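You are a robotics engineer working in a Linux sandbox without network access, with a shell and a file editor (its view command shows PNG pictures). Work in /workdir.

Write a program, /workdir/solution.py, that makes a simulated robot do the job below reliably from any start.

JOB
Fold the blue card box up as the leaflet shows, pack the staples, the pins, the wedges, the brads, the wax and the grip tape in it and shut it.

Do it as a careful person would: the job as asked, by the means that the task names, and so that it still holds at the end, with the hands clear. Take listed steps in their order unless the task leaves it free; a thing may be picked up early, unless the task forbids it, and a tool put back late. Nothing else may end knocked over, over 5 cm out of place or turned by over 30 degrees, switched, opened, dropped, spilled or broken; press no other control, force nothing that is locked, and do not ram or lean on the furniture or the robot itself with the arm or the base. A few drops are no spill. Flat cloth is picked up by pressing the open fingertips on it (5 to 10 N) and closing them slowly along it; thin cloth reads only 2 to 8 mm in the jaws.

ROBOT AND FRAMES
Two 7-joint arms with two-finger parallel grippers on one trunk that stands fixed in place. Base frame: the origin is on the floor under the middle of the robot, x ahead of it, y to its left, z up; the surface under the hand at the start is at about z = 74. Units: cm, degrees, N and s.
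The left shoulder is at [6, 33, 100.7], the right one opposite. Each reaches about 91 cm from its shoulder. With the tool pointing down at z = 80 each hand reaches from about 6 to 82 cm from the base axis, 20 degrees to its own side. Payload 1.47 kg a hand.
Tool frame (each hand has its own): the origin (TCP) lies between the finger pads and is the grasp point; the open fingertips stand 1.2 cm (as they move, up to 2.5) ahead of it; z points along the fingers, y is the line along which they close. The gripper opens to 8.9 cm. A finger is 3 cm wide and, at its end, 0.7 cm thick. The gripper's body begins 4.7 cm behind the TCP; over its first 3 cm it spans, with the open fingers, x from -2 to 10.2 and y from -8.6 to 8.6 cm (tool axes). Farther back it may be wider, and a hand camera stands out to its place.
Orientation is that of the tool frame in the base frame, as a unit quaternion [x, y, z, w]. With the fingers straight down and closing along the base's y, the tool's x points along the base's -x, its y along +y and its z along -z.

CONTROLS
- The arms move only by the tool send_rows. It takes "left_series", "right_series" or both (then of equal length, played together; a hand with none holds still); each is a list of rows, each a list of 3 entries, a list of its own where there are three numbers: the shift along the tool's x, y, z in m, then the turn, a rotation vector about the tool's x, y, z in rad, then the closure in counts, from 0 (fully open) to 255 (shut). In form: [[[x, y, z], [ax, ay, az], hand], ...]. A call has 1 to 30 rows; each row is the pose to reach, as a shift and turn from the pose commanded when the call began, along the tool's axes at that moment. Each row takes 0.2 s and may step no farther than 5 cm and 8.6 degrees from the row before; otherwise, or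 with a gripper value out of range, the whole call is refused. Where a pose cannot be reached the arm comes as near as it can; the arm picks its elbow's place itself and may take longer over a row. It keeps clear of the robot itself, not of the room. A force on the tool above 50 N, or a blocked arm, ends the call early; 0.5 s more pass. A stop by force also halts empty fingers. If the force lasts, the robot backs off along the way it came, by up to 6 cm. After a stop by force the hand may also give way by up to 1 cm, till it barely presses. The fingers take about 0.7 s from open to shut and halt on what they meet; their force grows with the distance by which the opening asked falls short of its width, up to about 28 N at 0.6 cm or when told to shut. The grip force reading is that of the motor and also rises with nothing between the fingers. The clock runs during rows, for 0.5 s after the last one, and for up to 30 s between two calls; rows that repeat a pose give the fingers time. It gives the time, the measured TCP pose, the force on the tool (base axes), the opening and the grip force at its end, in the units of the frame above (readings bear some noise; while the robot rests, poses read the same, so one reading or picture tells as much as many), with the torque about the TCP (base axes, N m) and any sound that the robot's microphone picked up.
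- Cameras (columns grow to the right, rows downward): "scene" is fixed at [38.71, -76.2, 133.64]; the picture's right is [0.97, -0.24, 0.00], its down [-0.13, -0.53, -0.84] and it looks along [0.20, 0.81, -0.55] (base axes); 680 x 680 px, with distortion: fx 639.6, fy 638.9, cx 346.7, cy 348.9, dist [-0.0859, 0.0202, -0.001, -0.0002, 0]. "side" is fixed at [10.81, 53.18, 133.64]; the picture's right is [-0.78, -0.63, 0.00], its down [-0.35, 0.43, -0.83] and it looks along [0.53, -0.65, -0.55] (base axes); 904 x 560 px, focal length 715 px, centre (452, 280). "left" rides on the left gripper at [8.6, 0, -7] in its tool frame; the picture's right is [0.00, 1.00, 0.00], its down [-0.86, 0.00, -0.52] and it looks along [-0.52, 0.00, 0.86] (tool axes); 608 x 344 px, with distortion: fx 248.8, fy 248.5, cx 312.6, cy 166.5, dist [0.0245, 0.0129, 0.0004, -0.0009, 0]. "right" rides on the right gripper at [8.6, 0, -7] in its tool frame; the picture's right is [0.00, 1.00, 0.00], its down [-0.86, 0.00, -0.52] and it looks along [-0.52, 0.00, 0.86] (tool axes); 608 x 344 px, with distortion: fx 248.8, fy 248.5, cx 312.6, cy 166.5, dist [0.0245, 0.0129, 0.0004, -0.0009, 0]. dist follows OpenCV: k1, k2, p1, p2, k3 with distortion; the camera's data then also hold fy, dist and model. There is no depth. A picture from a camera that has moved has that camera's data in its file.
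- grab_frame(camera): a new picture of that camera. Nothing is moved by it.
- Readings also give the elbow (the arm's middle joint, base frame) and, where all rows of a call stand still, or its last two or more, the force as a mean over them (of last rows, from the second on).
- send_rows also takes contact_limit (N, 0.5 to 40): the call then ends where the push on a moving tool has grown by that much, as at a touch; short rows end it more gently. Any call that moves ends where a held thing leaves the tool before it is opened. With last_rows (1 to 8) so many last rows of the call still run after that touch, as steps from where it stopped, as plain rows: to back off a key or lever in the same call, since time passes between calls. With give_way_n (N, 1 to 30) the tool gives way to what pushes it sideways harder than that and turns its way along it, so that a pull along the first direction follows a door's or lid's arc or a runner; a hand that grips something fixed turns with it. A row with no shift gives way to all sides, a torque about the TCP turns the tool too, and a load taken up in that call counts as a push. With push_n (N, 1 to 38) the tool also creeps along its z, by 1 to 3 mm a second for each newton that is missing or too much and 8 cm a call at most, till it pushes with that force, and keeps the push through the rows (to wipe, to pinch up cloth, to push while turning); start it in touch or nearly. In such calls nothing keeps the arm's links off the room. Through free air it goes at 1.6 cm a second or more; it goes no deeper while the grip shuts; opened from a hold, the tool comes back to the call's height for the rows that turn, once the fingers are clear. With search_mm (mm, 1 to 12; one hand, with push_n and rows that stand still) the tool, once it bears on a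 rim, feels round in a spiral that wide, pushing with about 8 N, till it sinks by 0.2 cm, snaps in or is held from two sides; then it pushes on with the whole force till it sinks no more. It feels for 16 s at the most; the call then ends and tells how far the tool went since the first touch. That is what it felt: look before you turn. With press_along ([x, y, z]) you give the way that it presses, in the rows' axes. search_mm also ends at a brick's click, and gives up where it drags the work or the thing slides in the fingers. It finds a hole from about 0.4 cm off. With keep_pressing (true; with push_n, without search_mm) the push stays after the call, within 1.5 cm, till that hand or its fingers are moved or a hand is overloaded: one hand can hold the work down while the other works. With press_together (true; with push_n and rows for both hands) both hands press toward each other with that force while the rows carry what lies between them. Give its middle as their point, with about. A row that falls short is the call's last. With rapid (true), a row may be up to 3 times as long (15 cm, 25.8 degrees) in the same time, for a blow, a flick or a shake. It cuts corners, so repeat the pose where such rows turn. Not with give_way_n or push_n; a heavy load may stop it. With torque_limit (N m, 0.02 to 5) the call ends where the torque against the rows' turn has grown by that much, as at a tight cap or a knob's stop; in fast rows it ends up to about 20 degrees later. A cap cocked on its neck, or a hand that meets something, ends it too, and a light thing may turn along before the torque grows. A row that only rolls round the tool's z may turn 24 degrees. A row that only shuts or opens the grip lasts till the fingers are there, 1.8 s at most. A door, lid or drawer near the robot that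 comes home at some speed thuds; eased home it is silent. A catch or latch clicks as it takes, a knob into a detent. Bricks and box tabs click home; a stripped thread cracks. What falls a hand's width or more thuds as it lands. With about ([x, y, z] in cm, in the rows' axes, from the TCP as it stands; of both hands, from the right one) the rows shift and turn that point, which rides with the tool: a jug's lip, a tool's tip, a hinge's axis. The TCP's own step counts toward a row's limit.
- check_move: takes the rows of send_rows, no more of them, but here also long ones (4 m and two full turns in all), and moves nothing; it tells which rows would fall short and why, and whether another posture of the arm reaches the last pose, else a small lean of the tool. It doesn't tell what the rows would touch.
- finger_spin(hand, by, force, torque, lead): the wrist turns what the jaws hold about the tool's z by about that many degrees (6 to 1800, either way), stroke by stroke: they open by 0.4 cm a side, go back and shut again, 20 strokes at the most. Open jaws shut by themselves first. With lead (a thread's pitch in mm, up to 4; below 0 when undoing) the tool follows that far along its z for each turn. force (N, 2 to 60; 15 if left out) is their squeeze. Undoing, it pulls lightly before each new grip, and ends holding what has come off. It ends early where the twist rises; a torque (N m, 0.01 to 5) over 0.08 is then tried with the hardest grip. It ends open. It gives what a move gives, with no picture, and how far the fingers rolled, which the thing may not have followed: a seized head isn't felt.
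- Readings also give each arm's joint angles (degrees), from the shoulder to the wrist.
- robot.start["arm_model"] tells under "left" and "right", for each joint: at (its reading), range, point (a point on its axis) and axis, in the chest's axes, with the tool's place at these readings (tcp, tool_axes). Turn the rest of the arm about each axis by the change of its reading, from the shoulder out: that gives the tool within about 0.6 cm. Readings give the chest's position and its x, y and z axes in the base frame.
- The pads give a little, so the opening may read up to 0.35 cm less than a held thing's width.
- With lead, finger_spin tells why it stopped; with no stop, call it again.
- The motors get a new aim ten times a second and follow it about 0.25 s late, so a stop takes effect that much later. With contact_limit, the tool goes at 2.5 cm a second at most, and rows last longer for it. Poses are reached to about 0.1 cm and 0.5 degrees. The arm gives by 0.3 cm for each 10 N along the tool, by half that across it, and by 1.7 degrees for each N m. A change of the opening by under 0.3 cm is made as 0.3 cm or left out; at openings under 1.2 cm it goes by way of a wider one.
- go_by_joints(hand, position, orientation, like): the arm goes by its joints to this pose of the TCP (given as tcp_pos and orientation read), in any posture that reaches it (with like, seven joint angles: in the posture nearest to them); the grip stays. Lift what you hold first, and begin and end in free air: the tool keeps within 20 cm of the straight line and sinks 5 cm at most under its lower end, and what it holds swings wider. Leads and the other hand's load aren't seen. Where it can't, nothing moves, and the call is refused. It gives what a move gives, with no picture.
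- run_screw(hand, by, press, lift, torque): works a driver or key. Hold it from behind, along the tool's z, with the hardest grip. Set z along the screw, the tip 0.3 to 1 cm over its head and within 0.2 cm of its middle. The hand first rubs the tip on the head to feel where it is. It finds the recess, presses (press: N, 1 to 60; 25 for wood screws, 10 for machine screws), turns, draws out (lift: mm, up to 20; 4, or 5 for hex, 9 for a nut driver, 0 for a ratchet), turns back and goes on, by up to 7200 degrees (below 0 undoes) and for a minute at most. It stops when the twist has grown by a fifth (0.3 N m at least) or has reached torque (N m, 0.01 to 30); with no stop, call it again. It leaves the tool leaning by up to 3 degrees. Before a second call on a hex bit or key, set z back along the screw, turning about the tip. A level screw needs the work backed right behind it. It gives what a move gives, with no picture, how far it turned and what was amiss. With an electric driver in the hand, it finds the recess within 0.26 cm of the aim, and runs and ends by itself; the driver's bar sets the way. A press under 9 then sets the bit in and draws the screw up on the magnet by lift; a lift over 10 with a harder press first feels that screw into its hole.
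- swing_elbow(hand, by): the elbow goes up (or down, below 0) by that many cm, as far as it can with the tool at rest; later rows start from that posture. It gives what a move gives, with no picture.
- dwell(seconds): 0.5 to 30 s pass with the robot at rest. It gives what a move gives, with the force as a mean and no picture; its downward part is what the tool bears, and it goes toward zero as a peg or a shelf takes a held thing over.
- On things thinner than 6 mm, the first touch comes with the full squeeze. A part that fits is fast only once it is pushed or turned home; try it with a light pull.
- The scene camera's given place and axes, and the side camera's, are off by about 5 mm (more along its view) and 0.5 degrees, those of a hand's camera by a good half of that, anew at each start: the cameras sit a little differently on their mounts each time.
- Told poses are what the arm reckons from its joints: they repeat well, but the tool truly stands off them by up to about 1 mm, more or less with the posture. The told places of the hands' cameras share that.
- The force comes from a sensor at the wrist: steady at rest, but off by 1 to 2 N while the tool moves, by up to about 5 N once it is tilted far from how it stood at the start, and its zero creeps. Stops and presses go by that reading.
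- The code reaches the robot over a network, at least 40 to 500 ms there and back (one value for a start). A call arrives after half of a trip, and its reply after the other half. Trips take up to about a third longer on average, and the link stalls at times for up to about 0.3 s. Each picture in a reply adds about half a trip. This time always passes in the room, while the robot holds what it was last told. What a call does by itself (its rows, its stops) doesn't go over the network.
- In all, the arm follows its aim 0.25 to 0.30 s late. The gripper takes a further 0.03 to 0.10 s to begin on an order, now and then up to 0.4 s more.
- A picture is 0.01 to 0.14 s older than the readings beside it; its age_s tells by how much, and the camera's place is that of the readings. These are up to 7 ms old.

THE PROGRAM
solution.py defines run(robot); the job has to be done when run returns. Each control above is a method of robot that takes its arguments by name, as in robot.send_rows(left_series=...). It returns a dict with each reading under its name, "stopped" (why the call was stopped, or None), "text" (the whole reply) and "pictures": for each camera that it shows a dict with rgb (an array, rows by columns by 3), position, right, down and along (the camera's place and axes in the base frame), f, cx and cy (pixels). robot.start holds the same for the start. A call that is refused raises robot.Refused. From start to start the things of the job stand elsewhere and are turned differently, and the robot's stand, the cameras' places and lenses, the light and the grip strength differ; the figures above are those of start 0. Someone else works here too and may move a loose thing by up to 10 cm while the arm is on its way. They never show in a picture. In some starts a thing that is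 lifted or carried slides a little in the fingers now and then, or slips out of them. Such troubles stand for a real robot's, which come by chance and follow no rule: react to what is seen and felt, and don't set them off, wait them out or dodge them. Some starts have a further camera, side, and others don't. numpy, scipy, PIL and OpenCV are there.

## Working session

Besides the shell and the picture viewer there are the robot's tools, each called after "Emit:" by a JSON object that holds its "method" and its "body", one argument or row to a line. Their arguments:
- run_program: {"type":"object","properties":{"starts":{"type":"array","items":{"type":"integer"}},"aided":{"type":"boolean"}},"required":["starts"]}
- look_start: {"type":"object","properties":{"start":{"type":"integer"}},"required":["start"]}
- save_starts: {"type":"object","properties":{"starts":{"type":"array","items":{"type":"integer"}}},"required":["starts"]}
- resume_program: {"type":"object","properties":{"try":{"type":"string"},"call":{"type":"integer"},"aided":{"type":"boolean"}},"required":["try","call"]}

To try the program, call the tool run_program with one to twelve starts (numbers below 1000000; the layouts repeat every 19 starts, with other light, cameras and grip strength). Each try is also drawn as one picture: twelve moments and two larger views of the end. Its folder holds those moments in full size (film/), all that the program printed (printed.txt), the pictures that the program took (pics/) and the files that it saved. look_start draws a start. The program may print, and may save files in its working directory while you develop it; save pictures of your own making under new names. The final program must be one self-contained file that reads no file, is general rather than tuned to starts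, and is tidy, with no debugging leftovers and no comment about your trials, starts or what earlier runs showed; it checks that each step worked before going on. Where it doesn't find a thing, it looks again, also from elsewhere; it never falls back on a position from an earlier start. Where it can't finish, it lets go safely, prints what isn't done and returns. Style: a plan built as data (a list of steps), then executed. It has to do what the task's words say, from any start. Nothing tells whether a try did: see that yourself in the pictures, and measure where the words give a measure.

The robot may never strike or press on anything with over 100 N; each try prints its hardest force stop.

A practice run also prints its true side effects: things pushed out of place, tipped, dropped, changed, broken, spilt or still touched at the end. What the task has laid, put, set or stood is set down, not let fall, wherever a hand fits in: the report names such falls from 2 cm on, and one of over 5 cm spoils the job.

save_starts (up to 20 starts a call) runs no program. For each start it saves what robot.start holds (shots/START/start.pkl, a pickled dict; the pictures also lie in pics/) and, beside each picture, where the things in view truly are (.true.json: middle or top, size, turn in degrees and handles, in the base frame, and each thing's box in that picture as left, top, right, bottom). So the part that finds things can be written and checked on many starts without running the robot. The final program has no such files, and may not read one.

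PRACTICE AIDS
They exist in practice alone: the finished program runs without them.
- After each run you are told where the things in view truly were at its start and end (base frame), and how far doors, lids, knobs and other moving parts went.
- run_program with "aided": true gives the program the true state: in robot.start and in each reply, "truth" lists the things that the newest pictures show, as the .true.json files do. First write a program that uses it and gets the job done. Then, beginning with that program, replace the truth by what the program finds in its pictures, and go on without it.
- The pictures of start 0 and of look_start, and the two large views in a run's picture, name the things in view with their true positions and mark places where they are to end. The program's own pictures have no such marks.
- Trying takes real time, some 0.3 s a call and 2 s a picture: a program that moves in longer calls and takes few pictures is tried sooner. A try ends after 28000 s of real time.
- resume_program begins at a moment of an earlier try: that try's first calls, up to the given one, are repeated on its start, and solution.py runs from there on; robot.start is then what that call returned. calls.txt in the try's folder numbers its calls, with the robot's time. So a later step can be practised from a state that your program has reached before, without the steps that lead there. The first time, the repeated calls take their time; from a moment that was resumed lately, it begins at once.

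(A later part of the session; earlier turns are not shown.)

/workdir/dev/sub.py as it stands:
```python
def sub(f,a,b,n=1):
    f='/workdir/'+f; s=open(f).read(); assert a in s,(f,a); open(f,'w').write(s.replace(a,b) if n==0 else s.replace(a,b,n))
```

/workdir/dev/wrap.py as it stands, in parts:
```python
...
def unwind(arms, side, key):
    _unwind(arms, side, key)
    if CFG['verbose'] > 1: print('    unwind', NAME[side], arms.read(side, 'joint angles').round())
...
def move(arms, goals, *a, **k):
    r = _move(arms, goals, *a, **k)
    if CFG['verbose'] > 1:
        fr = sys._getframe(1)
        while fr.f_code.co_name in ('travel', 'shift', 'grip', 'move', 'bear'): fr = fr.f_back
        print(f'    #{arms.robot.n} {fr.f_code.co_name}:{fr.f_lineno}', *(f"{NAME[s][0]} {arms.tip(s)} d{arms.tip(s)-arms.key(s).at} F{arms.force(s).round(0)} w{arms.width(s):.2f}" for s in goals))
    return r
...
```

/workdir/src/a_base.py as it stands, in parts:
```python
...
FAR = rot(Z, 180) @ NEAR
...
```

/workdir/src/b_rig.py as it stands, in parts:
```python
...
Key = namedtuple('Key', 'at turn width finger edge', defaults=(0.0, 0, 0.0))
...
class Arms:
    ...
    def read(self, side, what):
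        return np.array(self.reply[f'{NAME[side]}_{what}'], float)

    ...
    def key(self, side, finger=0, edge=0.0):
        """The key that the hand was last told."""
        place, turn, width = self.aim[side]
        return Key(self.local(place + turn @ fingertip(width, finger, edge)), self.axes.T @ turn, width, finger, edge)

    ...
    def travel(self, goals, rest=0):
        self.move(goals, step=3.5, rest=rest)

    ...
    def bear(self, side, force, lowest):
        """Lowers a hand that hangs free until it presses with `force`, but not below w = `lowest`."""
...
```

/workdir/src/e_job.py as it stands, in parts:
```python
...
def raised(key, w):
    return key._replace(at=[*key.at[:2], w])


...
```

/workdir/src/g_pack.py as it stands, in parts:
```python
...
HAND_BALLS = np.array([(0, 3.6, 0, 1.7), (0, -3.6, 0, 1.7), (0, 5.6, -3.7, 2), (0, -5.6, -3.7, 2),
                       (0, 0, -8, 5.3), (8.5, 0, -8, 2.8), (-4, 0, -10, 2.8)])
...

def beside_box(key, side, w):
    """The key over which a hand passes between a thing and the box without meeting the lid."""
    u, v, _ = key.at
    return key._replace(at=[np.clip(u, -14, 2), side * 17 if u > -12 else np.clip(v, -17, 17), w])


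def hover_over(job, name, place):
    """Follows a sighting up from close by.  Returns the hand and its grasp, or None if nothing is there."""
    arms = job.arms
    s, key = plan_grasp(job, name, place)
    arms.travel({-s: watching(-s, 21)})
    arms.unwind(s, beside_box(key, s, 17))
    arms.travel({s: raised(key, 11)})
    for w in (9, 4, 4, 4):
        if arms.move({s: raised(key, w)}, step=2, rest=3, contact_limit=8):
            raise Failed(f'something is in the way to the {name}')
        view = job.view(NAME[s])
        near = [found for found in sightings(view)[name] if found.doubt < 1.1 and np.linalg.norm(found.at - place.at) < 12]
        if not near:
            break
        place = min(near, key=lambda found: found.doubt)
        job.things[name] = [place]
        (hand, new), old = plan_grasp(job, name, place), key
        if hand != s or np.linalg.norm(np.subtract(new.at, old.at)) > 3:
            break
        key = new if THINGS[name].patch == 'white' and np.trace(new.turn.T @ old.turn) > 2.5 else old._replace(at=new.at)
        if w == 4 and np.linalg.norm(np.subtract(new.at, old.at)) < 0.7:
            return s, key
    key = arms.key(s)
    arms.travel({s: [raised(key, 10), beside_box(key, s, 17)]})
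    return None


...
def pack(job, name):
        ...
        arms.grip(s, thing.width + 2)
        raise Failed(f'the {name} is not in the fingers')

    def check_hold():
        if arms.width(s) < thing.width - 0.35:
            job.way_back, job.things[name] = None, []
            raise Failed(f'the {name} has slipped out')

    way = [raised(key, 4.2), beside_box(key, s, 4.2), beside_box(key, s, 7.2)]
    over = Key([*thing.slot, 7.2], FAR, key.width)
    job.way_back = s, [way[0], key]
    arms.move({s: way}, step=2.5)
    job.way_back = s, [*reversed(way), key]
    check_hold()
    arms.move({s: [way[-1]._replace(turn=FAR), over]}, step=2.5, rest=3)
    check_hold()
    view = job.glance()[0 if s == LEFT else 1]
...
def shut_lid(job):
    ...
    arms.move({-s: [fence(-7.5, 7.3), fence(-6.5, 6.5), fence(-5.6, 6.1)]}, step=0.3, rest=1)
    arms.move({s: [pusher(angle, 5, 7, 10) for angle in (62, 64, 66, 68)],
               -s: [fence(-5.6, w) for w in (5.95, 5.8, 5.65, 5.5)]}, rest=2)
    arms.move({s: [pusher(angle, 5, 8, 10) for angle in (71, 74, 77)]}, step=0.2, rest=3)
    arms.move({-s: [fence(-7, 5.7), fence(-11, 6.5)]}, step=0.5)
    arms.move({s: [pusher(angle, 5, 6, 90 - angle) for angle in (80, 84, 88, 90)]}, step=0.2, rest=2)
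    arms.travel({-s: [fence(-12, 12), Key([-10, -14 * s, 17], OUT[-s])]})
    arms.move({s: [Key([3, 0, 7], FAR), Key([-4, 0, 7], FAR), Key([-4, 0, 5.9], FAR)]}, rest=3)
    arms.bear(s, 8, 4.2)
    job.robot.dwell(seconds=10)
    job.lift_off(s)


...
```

Emit:
{"method": "resume_program", "body": {
  "try": "038_start17",
  "call": 250,
  "aided": true
}}

```text
start 17: the program ran to its end; ended at 1106 s after 292 calls; force stops 0; side effects: none; picture: runs/041_start17/film.png
truly, at the start (base frame, cm): blue card box middle [43.6, 0.2, 74.1], turned -88.0 degrees; staples middle [39.2, 21.8, 74.9], turned -104.0 degrees; blue card box inside top [43.8, 0.2, 74.3], turned -88.0 degrees; pins middle [71.4, -16.6, 74.9], turned -67.0 degrees; wedges middle [31.6, 24.2, 74.9], turned -45.0 degrees; brads middle [56.2, -18.8, 74.9], turned 31.0 degrees; wax middle [47.7, -22.3, 74.9], turned -1.0 degrees; grip tape middle [46.8, 25.9, 74.9], turned -151.0 degrees; blue card box left back ear middle [52.5, 11.5, 74.1], turned to 0.0 degrees (shut 90.0, open 0.0); blue card box left lid wing middle [61.7, 10.8, 74.1], turned to 0.0 degrees (shut 90.0, open 0.0); blue card box right side middle [44.0, -10.9, 74.1], turned to 0.0 degrees (shut 90.0, open 0.0); blue card box left side middle [43.3, 11.3, 74.1], turned to 0.0 degrees (shut 90.0, open 0.0); blue card box right front ear middle [34.5, -11.2, 74.1], turned to -0.0 degrees (shut 90.0, open 0.0); blue card box right back ear middle [53.2, -10.6, 74.1], turned to 0.0 degrees (shut 90.0, open 0.0); blue card box lid middle [61.7, 0.8, 74.1], turned to -0.0 degrees (shut 90.0, open 0.0); blue card box back wall middle [52.9, 0.5, 74.1], turned to -0.0 degrees (shut 90.0, open 0.0)
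truly, at the end (base frame, cm): blue card box middle [41.3, 2.8, 74.1], turned -96.0 degrees; staples middle [45.1, 7.8, 75.2], turned -6.0 degrees; pins middle [43.9, -2.8, 75.2], turned 175.0 degrees; wedges middle [39.6, 8.5, 75.2], turned -6.0 degrees; brads middle [38.7, -2.4, 75.2], turned -5.0 degrees; wax middle [44.9, 2.5, 75.2], turned -17.0 degrees; grip tape middle [38.9, 3.1, 75.2], turned -151.0 degrees; blue card box left lid wing middle [42.5, 10.9, 76.8], turned to 88.7 degrees (shut 90.0, open 0.0); blue card box right lid wing middle [40.9, -5.4, 76.8], turned to 90.7 degrees (shut 90.0, open 0.0); blue card box right side middle [40.4, -5.9, 76.6], turned to 89.7 degrees (shut 90.0, open 0.0); blue card box left side middle [42.1, 11.4, 76.6], turned to 89.7 degrees (shut 90.0, open 0.0); blue card box left back ear middle [48.4, 8.1, 76.6], turned to 89.5 degrees (shut 90.0, open 0.0); blue card box right back ear middle [47.3, -3.8, 76.6], turned to 89.5 degrees (shut 90.0, open 0.0); blue card box lid middle [41.9, 2.7, 78.6], turned to 94.7 degrees (shut 90.0, open 0.0); blue card box back wall middle [48.2, 2.1, 76.6], turned to 88.2 degrees (shut 90.0, open 0.0); blue card box wall top middle [34.7, 3.4, 79.0], turned to 86.2 degrees (shut 90.0, open 0.0)
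truly, parts that move: blue card box left back ear turns from 90 (shut) to 0 (open) degrees: 0 at the start, 0 to 90.1 on the way, 89.5 at the end; blue card box left lid wing turns from 90 (shut) to 0 (open) degrees: 0 at the start, 0 to 161.4 on the way, 88.7 at the end; blue card box right side turns from 90 (shut) to 0 (open) degrees: 0 at the start, 0 to 89.8 on the way, 89.7 at the end; blue card box left side turns from 90 (shut) to 0 (open) degrees: 0 at the start, 0 to 89.7 on the way, 89.7 at the end; blue card box right front ear turns from 90 (shut) to 0 (open) degrees: -0 at the start, -0 to 89.6 on the way, 89.6 at the end; blue card box right back ear turns from 90 (shut) to 0 (open) degrees: 0 at the start, 0 to 90.2 on the way, 89.5 at the end; blue card box lid turns from 90 (shut) to 0 (open) degrees: -0 at the start, -0 to 94.7 on the way, 94.7 at the end; blue card box back wall turns from 90 (shut) to 0 (open) degrees: -0 at the start, -0 to 90.5 on the way, 88.2 at the end
 0. 2.] w0.00
  [510 t=1019 v20] pack the grip tape: q=0.92 err(-0.0,0.1,-1) bw=41 tuck=55 lbe=88/88 lw=91/89 rbe=90/90 rw=94/91
    unwind right [ 47. -10. -32. 140.  46.  35. -18.]
    unwind left [ 47. -25.  15. 160. -36.  32. -94.]
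    #513 shut_lid:1111 r [ 24.1  -15.01  10.62] d[-0.04 -0.01 -0.02] F[2. 0. 2.] w0.00 l [-10.79  -0.04   3.28] d[ 0.01 -0.04  0.03] F[0. 0. 0.] w5.00
   glance v21 q=0.57 d= [0.   0.09 0.01]
    #517 shut_lid:1113 r [24.14 -3.96 10.64] d[ 0.    0.04 -0.01] F[ 1. -0.  1.] w0.00
    #518 shut_lid:1114 l [-8.41 -0.03  3.23] d[-0.01 -0.03 -0.02] F[-1.  0.  1.] w5.00
    #519 shut_lid:1115 r [ 8.53 -3.95 16.51] d[-0.02  0.05  0.01] F[ 2. -1.  2.] w0.00
    #520 shut_lid:1116 r [ 2.49 -0.03 13.52] d[ 0.02 -0.03  0.03] F[ 2. -1.  2.] w0.00
    #521 shut_lid:1117 r [4.03 0.05 7.22] d[0.01 0.05 0.07] F[1. 0. 4.] w0.00
    #522 shut_lid:1118 l [-11.48  -0.05   7.33] d[ 0.01 -0.05  0.04] F[1. 0. 0.] w5.00
    #523 shut_lid:1119 l [-7.12  0.    5.9 ] d[-0.04  0.    0.01] F[-3.  1. -0.] w5.00
    #524 shut_lid:1120 r [4.12 0.05 7.15] d[0.46 0.05 0.77] F[ 4. -1. 13.] w0.00 l [-7.19  0.03  5.12] d[-0.11  0.03 -0.17] F[-4. -0. -3.] w4.96
    #525 shut_lid:1122 r [3.76 0.06 5.98] d[0.31 0.06 0.41] F[ 3. -1.  9.] w0.00
    #526 shut_lid:1123 l [-12.47   0.06   6.33] d[0.01 0.06 0.04] F[0. 0. 0.] w5.00
    #527 shut_lid:1124 r [3.5  0.05 5.07] d[0.1  0.05 0.27] F[2. 0. 7.] w0.00
    #529 shut_lid:1125 l [-10.01  14.01  17.03] d[-0.01  0.01  0.03] F[-0.  0.  0.] w0.00
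    #530 shut_lid:1126 r [-4.03  0.01  5.91] d[-0.03  0.01  0.01] F[1. 0. 2.] w0.00
    #531 shut_lid:1127 r [-4.02  0.02  5.57] d[-0.02  0.02 -0.02] F[1. 0. 2.] w0.00
    #532 shut_lid:1127 r [-4.    0.04  5.27] d[ 0.    0.04 -0.02] F[ 0. -0.  2.] w0.00
    #533 shut_lid:1127 r [-4.01  0.02  5.  ] d[-0.01  0.02  0.01] F[ 1. -0.  2.] w0.00
    #534 shut_lid:1127 r [-4.    0.06  4.75] d[0.   0.06 0.06] F[1. 0. 3.] w0.00
    #535 shut_lid:1127 r [-3.98  0.05  4.58] d[0.02 0.05 0.13] F[-0. -1.  6.] w0.00
    #536 shut_lid:1127 r [-3.96  0.05  4.56] d[0.04 0.05 0.25] F[-1. -2.  9.] w0.00
    #538 lift_off:659 r [-3.97  0.05 12.06] d[0.03 0.05 0.06] F[0. 0. 2.] w0.00
    #539 look:585 l [ 3.04 13.98 17.05] d[ 0.04 -0.02  0.05] F[0. 0. 0.] w0.00 r [  3.03 -14.01  17.01] d[ 0.03 -0.01  0.01] F[ 1. -0.  2.] w0.00
  [542 t=1105 v22] shut the lid: q=0.87 err(-0.0,0.2,0) bw=87/88 lid=93/95 lbe=88/90 lw=92/89 rbe=90/90 rw=93/91
The box is folded, packed and shut.
calls 542 sim 1105 real 634
```

```bash
cd /workdir; grep -v "^    " runs/041_start17/printed.txt | cut -c1-200; grep -n "pack:\|hover_over" runs/041_start17/printed.txt | head -32 | cut -c1-130
```

```text
  [261 t=544 v1] wings in: q=0.76 err(-0.2,0.3,0) bw=78/82 lid=11/8 lbe=89/89 rbe=90/90 rw=122/91
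  [280 t=590 v2] wings in: q=0.78 err(-0.2,0.4,1) bw=78/81 lid=11/8 lbe=89/89 lw=95/89 rbe=90/90 rw=127/91
  [283 t=592 v3] wings in: q=0.78 err(-0.2,0.4,1) bw=78/81 lid=11/8 lbe=89 lw=93/89 rbe=90/90 rw=132/91
  [306 t=639 v4] tuck in: q=0.85 err(0.0,0.1,-0) bw=43 tuck=54 lbe=89/88 lw=93/89 rbe=90/90 rw=96/91
   glance v5 q=0.81 d= [-0.02 -0.19  0.24]
   stop[323] stopped in row 11 (left hand): the force on the tool changed by as much as was asked; the commanded pose now lies on the row's line, as far along as t
  [332 t=682 v6] pack the staples: q=0.87 err(0.0,0.1,-0) bw=42 tuck=54 lbe=89/88 lw=93/89 rbe=90/90 rw=94/91
   BOX MOVED [343] t=705.9 [-1.5  1.   0.  -2. ]
   glance v7 q=0.79 d= [-1.52  1.07 -2.46]
Trouble in "pack the pins": the box has been moved
  [356 t=745 v8] pack the pins: q=0.85 err(0.0,0.1,-1) bw=42 tuck=54/55 lbe=89/88 lw=91/89 rbe=90/90 rw=94/91
   BOX MOVED [367] t=769.0 [-1.8  1.3  0.  -4. ]
   glance v9 q=0.77 d= [-1.85  1.4  -4.04]
Trouble in "pack the pins": the box has been moved
  [380 t=809 v10] pack the pins: q=0.87 err(0.0,0.1,-1) bw=41 tuck=54/55 lbe=89/88 lw=92/89 rbe=90/90 rw=94/91
   glance v11 q=0.80 d= [-0.    0.09 -0.11]
   stop[397] stopped in row 10 (right hand): the force on the tool changed by as much as was asked; the commanded pose now lies on the row's line, as far along as 
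  [406 t=856 v12] pack the pins: q=0.91 err(-0.0,0.1,-1) bw=41 tuck=55 lbe=88/88 lw=92/89 rbe=90/90 rw=93/91
   glance v13 q=0.80 d= [-0.01 -0.11  0.18]
   stop[423] stopped in row 10 (left hand): the force on the tool changed by as much as was asked; the commanded pose now lies on the row's line, as far along as t
  [432 t=897 v14] pack the wedges: q=0.92 err(-0.0,0.1,-1) bw=41 tuck=55 lbe=88/88 lw=92/89 rbe=90/90 rw=93/91
   glance v15 q=0.81 d= [ 0.02  0.09 -0.01]
   stop[449] stopped in row 11 (right hand): the force on the tool changed by as much as was asked; the commanded pose now lies on the row's line, as far along as 
  [458 t=939 v16] pack the brads: q=0.92 err(-0.0,0.1,-1) bw=41 tuck=54 lbe=88/88 lw=92/89 rbe=90/90 rw=94/91
   glance v17 q=0.80 d= [-0.    0.03  0.08]
   stop[475] stopped in row 11 (right hand): the force on the tool changed by as much as was asked; the commanded pose now lies on the row's line, as far along as 
  [484 t=979 v18] pack the wax: q=0.89 err(-0.0,0.1,-1) bw=41 tuck=55 lbe=88/88 lw=91/89 rbe=90/90 rw=94/91
   glance v19 q=0.81 d= [-0.05 -0.19  0.22]
   stop[501] stopped in row 12 (left hand): the force on the tool changed by as much as was asked; the commanded pose now lies on the row's line, as far along as t
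  [510 t=1019 v20] pack the grip tape: q=0.92 err(-0.0,0.1,-1) bw=41 tuck=55 lbe=88/88 lw=91/89 rbe=90/90 rw=94/91
   glance v21 q=0.57 d= [0.   0.09 0.01]
  [542 t=1105 v22] shut the lid: q=0.87 err(-0.0,0.2,0) bw=87/88 lid=93/95 lbe=88/90 lw=92/89 rbe=90/90 rw=93/91
The box is folded, packed and shut.
calls 542 sim 1105 real 634
47:    #307 hover_over:999 r [  2.98 -21.02  16.97] d[-0.02 -0.02 -0.03] F[-0. -0.  1.] w0.00
49:    #309 hover_over:1001 l [-5.11 21.42 11.  ] d[-0.03 -0.01  0.  ] F[-0.  1.  0.] w5.52
50:    #310 hover_over:1003 l [-5.07 21.44  8.97] d[ 0.    0.01 -0.03] F[-0.  0.  0.] w5.52
51:    #312 hover_over:1003 l [-5.29 21.54  3.95] d[-0.04 -0.01 -0.05] F[-0.  0.  0.] w5.52
52:    #314 pack:1041 l [-5.3  21.53  3.01] d[-0.02  0.01  0.01] F[0. 0. 0.] w5.52
53:    #315 pack:1042 l [-5.27 21.55  0.87] d[ 0.01  0.03 -0.03] F[-0.  0.  0.] w5.52
54:    #316 pack:1045 l [-5.26 21.53  0.9 ] d[ 0.01  0.01 -0.  ] F[-0.  0. -1.] w3.21
55:    #317 pack:1057 l [-5.25 16.97  7.24] d[ 0.02 -0.03  0.04] F[-0.  1. -0.] w3.21
56:    #318 pack:1060 l [3.01 5.15 7.25] d[0.01 0.05 0.05] F[-0.  0. -0.] w3.21
58:    #322 pack:1066 l [3.23 5.09 3.64] d[-0.01 -0.01  0.04] F[-0.  0. -0.] w3.21
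60:    #323 pack:1067 l [3.25 5.08 1.  ] d[0.   0.   0.03] F[ 0. -0. -0.] w3.21
61:    #324 pack:1072 l [3.28 5.08 0.96] d[ 0.03 -0.   -0.01] F[-0.  0.  0.] w3.64
62:    #325 pack:1073 l [3.23 5.09 4.52] d[-0.02  0.02  0.02] F[-0.  0. -0.] w3.64
63:    #326 pack:1074 l [3.28 5.12 8.93] d[ 0.03  0.04 -0.07] F[-0.  0. -0.] w6.96
64:    #328 pack:1076 l [ 3.23  5.13 13.96] d[-0.02  0.05 -0.04] F[-0.  0. -0.] w6.96
67:    #333 hover_over:999 l [ 2.96 20.94 17.  ] d[-0.04 -0.06  0.  ] F[-0.  0. -0.] w0.00
69:    #335 hover_over:1001 r [ 26.34 -17.21  11.04] d[ 0.03 -0.03  0.04] F[1. 0. 1.] w5.60
70:    #336 hover_over:1003 r [ 26.27 -17.18   9.04] d[-0.04 -0.    0.04] F[0. 0. 1.] w5.60
71:    #338 hover_over:1003 r [ 26.37 -17.55   4.  ] d[-0.   -0.01 -0.  ] F[ 0. -0.  1.] w5.60
72:    #340 pack:1041 r [ 26.35 -17.56   3.01] d[-0.   -0.05  0.01] F[ 0. -0.  1.] w5.60
73:    #341 pack:1042 r [ 26.36 -17.51   0.84] d[ 0.01  0.   -0.06] F[ 0. -0.  1.] w5.60
74:    #342 pack:1045 r [ 26.33 -17.52   0.89] d[-0.02 -0.01 -0.01] F[ 0. -0.  1.] w3.21
76:    #343 pack:1057 r [  1.97 -16.97   7.28] d[-0.03  0.03  0.08] F[0. 0. 0.] w3.21
77:    #344 pack:1060 r [ 3.01 -5.11  7.22] d[ 0.01 -0.01  0.02] F[0. 0. 0.] w3.21
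85:    #357 hover_over:999 l [ 3.02 20.99 17.  ] d[ 0.02 -0.01 -0.  ] F[-0.  0.  0.] w0.00
87:    #359 hover_over:1001 r [ 28.51 -17.36  11.06] d[-0.02  0.    0.06] F[ 0. -0.  1.] w5.56
88:    #360 hover_over:1003 r [ 28.51 -17.36   9.01] d[-0.03  0.    0.01] F[ 0. -0.  1.] w5.56
89:    #362 hover_over:1003 r [ 28.29 -17.57   3.98] d[-0.02 -0.01 -0.02] F[ 0. -0.  1.] w5.56
90:    #364 pack:1041 r [ 28.29 -17.57   3.02] d[-0.   -0.05  0.02] F[0. 0. 1.] w5.56
91:    #365 pack:1042 r [ 28.27 -17.54   0.88] d[-0.02 -0.02 -0.02] F[ 1. -0.  1.] w5.56
92:    #366 pack:1045 r [ 28.26 -17.56   0.97] d[-0.03 -0.04  0.07] F[ 0. -0.  1.] w3.21
94:    #367 pack:1057 r [  1.94 -17.01   7.26] d[-0.06 -0.01  0.06] F[ 0. -0.  0.] w3.21
```

View /workdir/runs/041_start17/film.png

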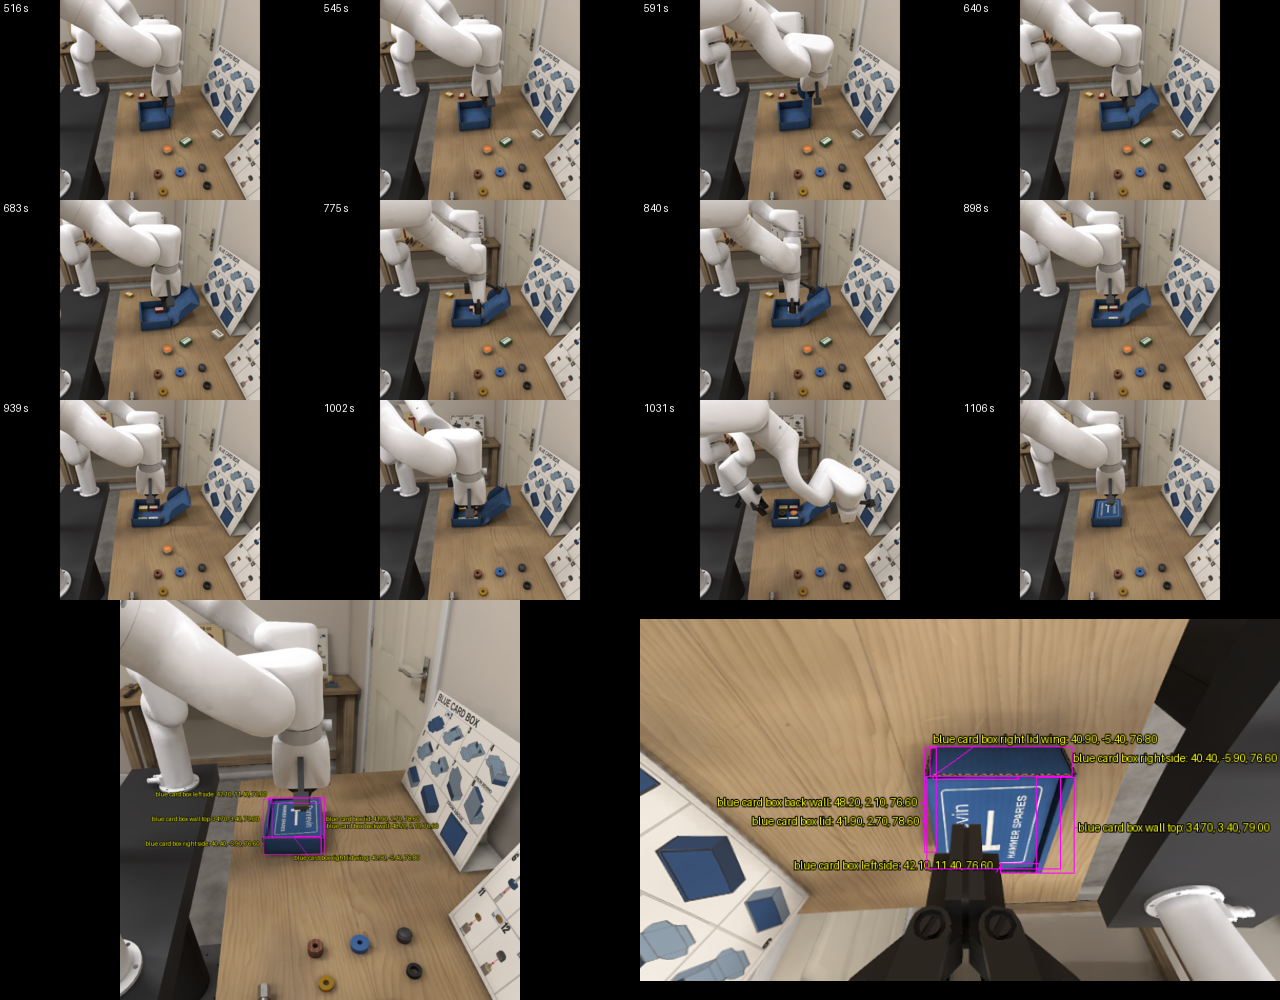

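```bash
cd /workdir; python3 - <<'EOF'
exec(open('/workdir/dev/sub.py').read())
s=open('/workdir/src/g_pack.py').read()
a=s.index('def beside_box'); b=s.index('def hover_over')
s=s[:a]+'''def lane(key, side, start, end):
    """The keys by which a hand gets from over a thing to beside the tray, clear of the lid, at these heights."""
    u, v, _ = key.at
    if u < -12:
        return [raised(key, start), key._replace(at=[max(u, -16), np.clip(v, -17, 17), end])]
    side = math.copysign(1, v) if abs(v) > 8 else side
    inward = np.max(HAND_BALLS[:, 3] - side * HAND_BALLS[:, :3] @ key.turn[1])
    out = side * max(abs(v), 10.5 + inward if u > 4 else 0)
    return [key._replace(at=at) for at in ([u, v, start], [u, out, start], [min(u, 2), out, start], [min(u, 2), 17 * side, end])]


'''+s[b:]
s=s.replace('''    arms.unwind(s, beside_box(key, s, 17))
    arms.travel({s: raised(key, 11)})
''','''    way = lane(key, s, 10, 16)[::-1]
    arms.unwind(s, way[0])
    arms.travel({s: way})
''').replace('''    key = arms.key(s)
    arms.travel({s: [raised(key, 10), beside_box(key, s, 17)]})
''','''    arms.travel({s: lane(arms.key(s), s, 10, 16)})
''').replace("way = [raised(key, 4.2), beside_box(key, s, 4.2), beside_box(key, s, 7.2)]","way = lane(key, s, 4.2, 4.2)\n    way.append(raised(way[-1], 7.2))")
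s=s.replace('''    arms.bear(s, 8, 4.2)
''','''    arms.move({s: Key([-4, 0, 5.0], FAR)}, step=0.3)
''')
open('/workdir/src/g_pack.py','w').write(s)
EOF
dev/m;  dev/b "verbose=0"
```

```text
0 2313 
1 2368 wedges:reach=2
2 2351 
3 2318 front wall up:reach=1,j1=175,dev=11 | left back ear in:reach=1 | wings in:reach=1 | tuck in:reach=2
4 2323 
5 2369 
6 2325 tuck in:ik=3,j1=175,dev=7,sink=20
7 2329 
8 2319 
9 2357 
10 2320 
11 2343 wings in:j4=181,j2=82 | tuck in:j1=175,dev=8,sink=24
12 2325 wedges:reach=1
13 2297 right front ear in:reach=2
14 2323 wings in:reach=2 | lid:dev=9
15 2310 
16 2308 
fold the left side up (array([-1.6,  0.9,  6.5]), array([0. , 4.1, 4. ]), array([-0. ,  0.5, -0.9]))
fold the right side up (array([ 0.7, -1.3,  6.4]), array([ 0. , -0.5, -0.9]), array([-0. , -4.1,  4. ]))
17 2305 left side up:gap=1 | right side up:gap=1 | inner wall in:gap=2
18 2358 left front ear in:j4=176 | tuck in:dev=6,sink=19 | grip tape:j4=181
```

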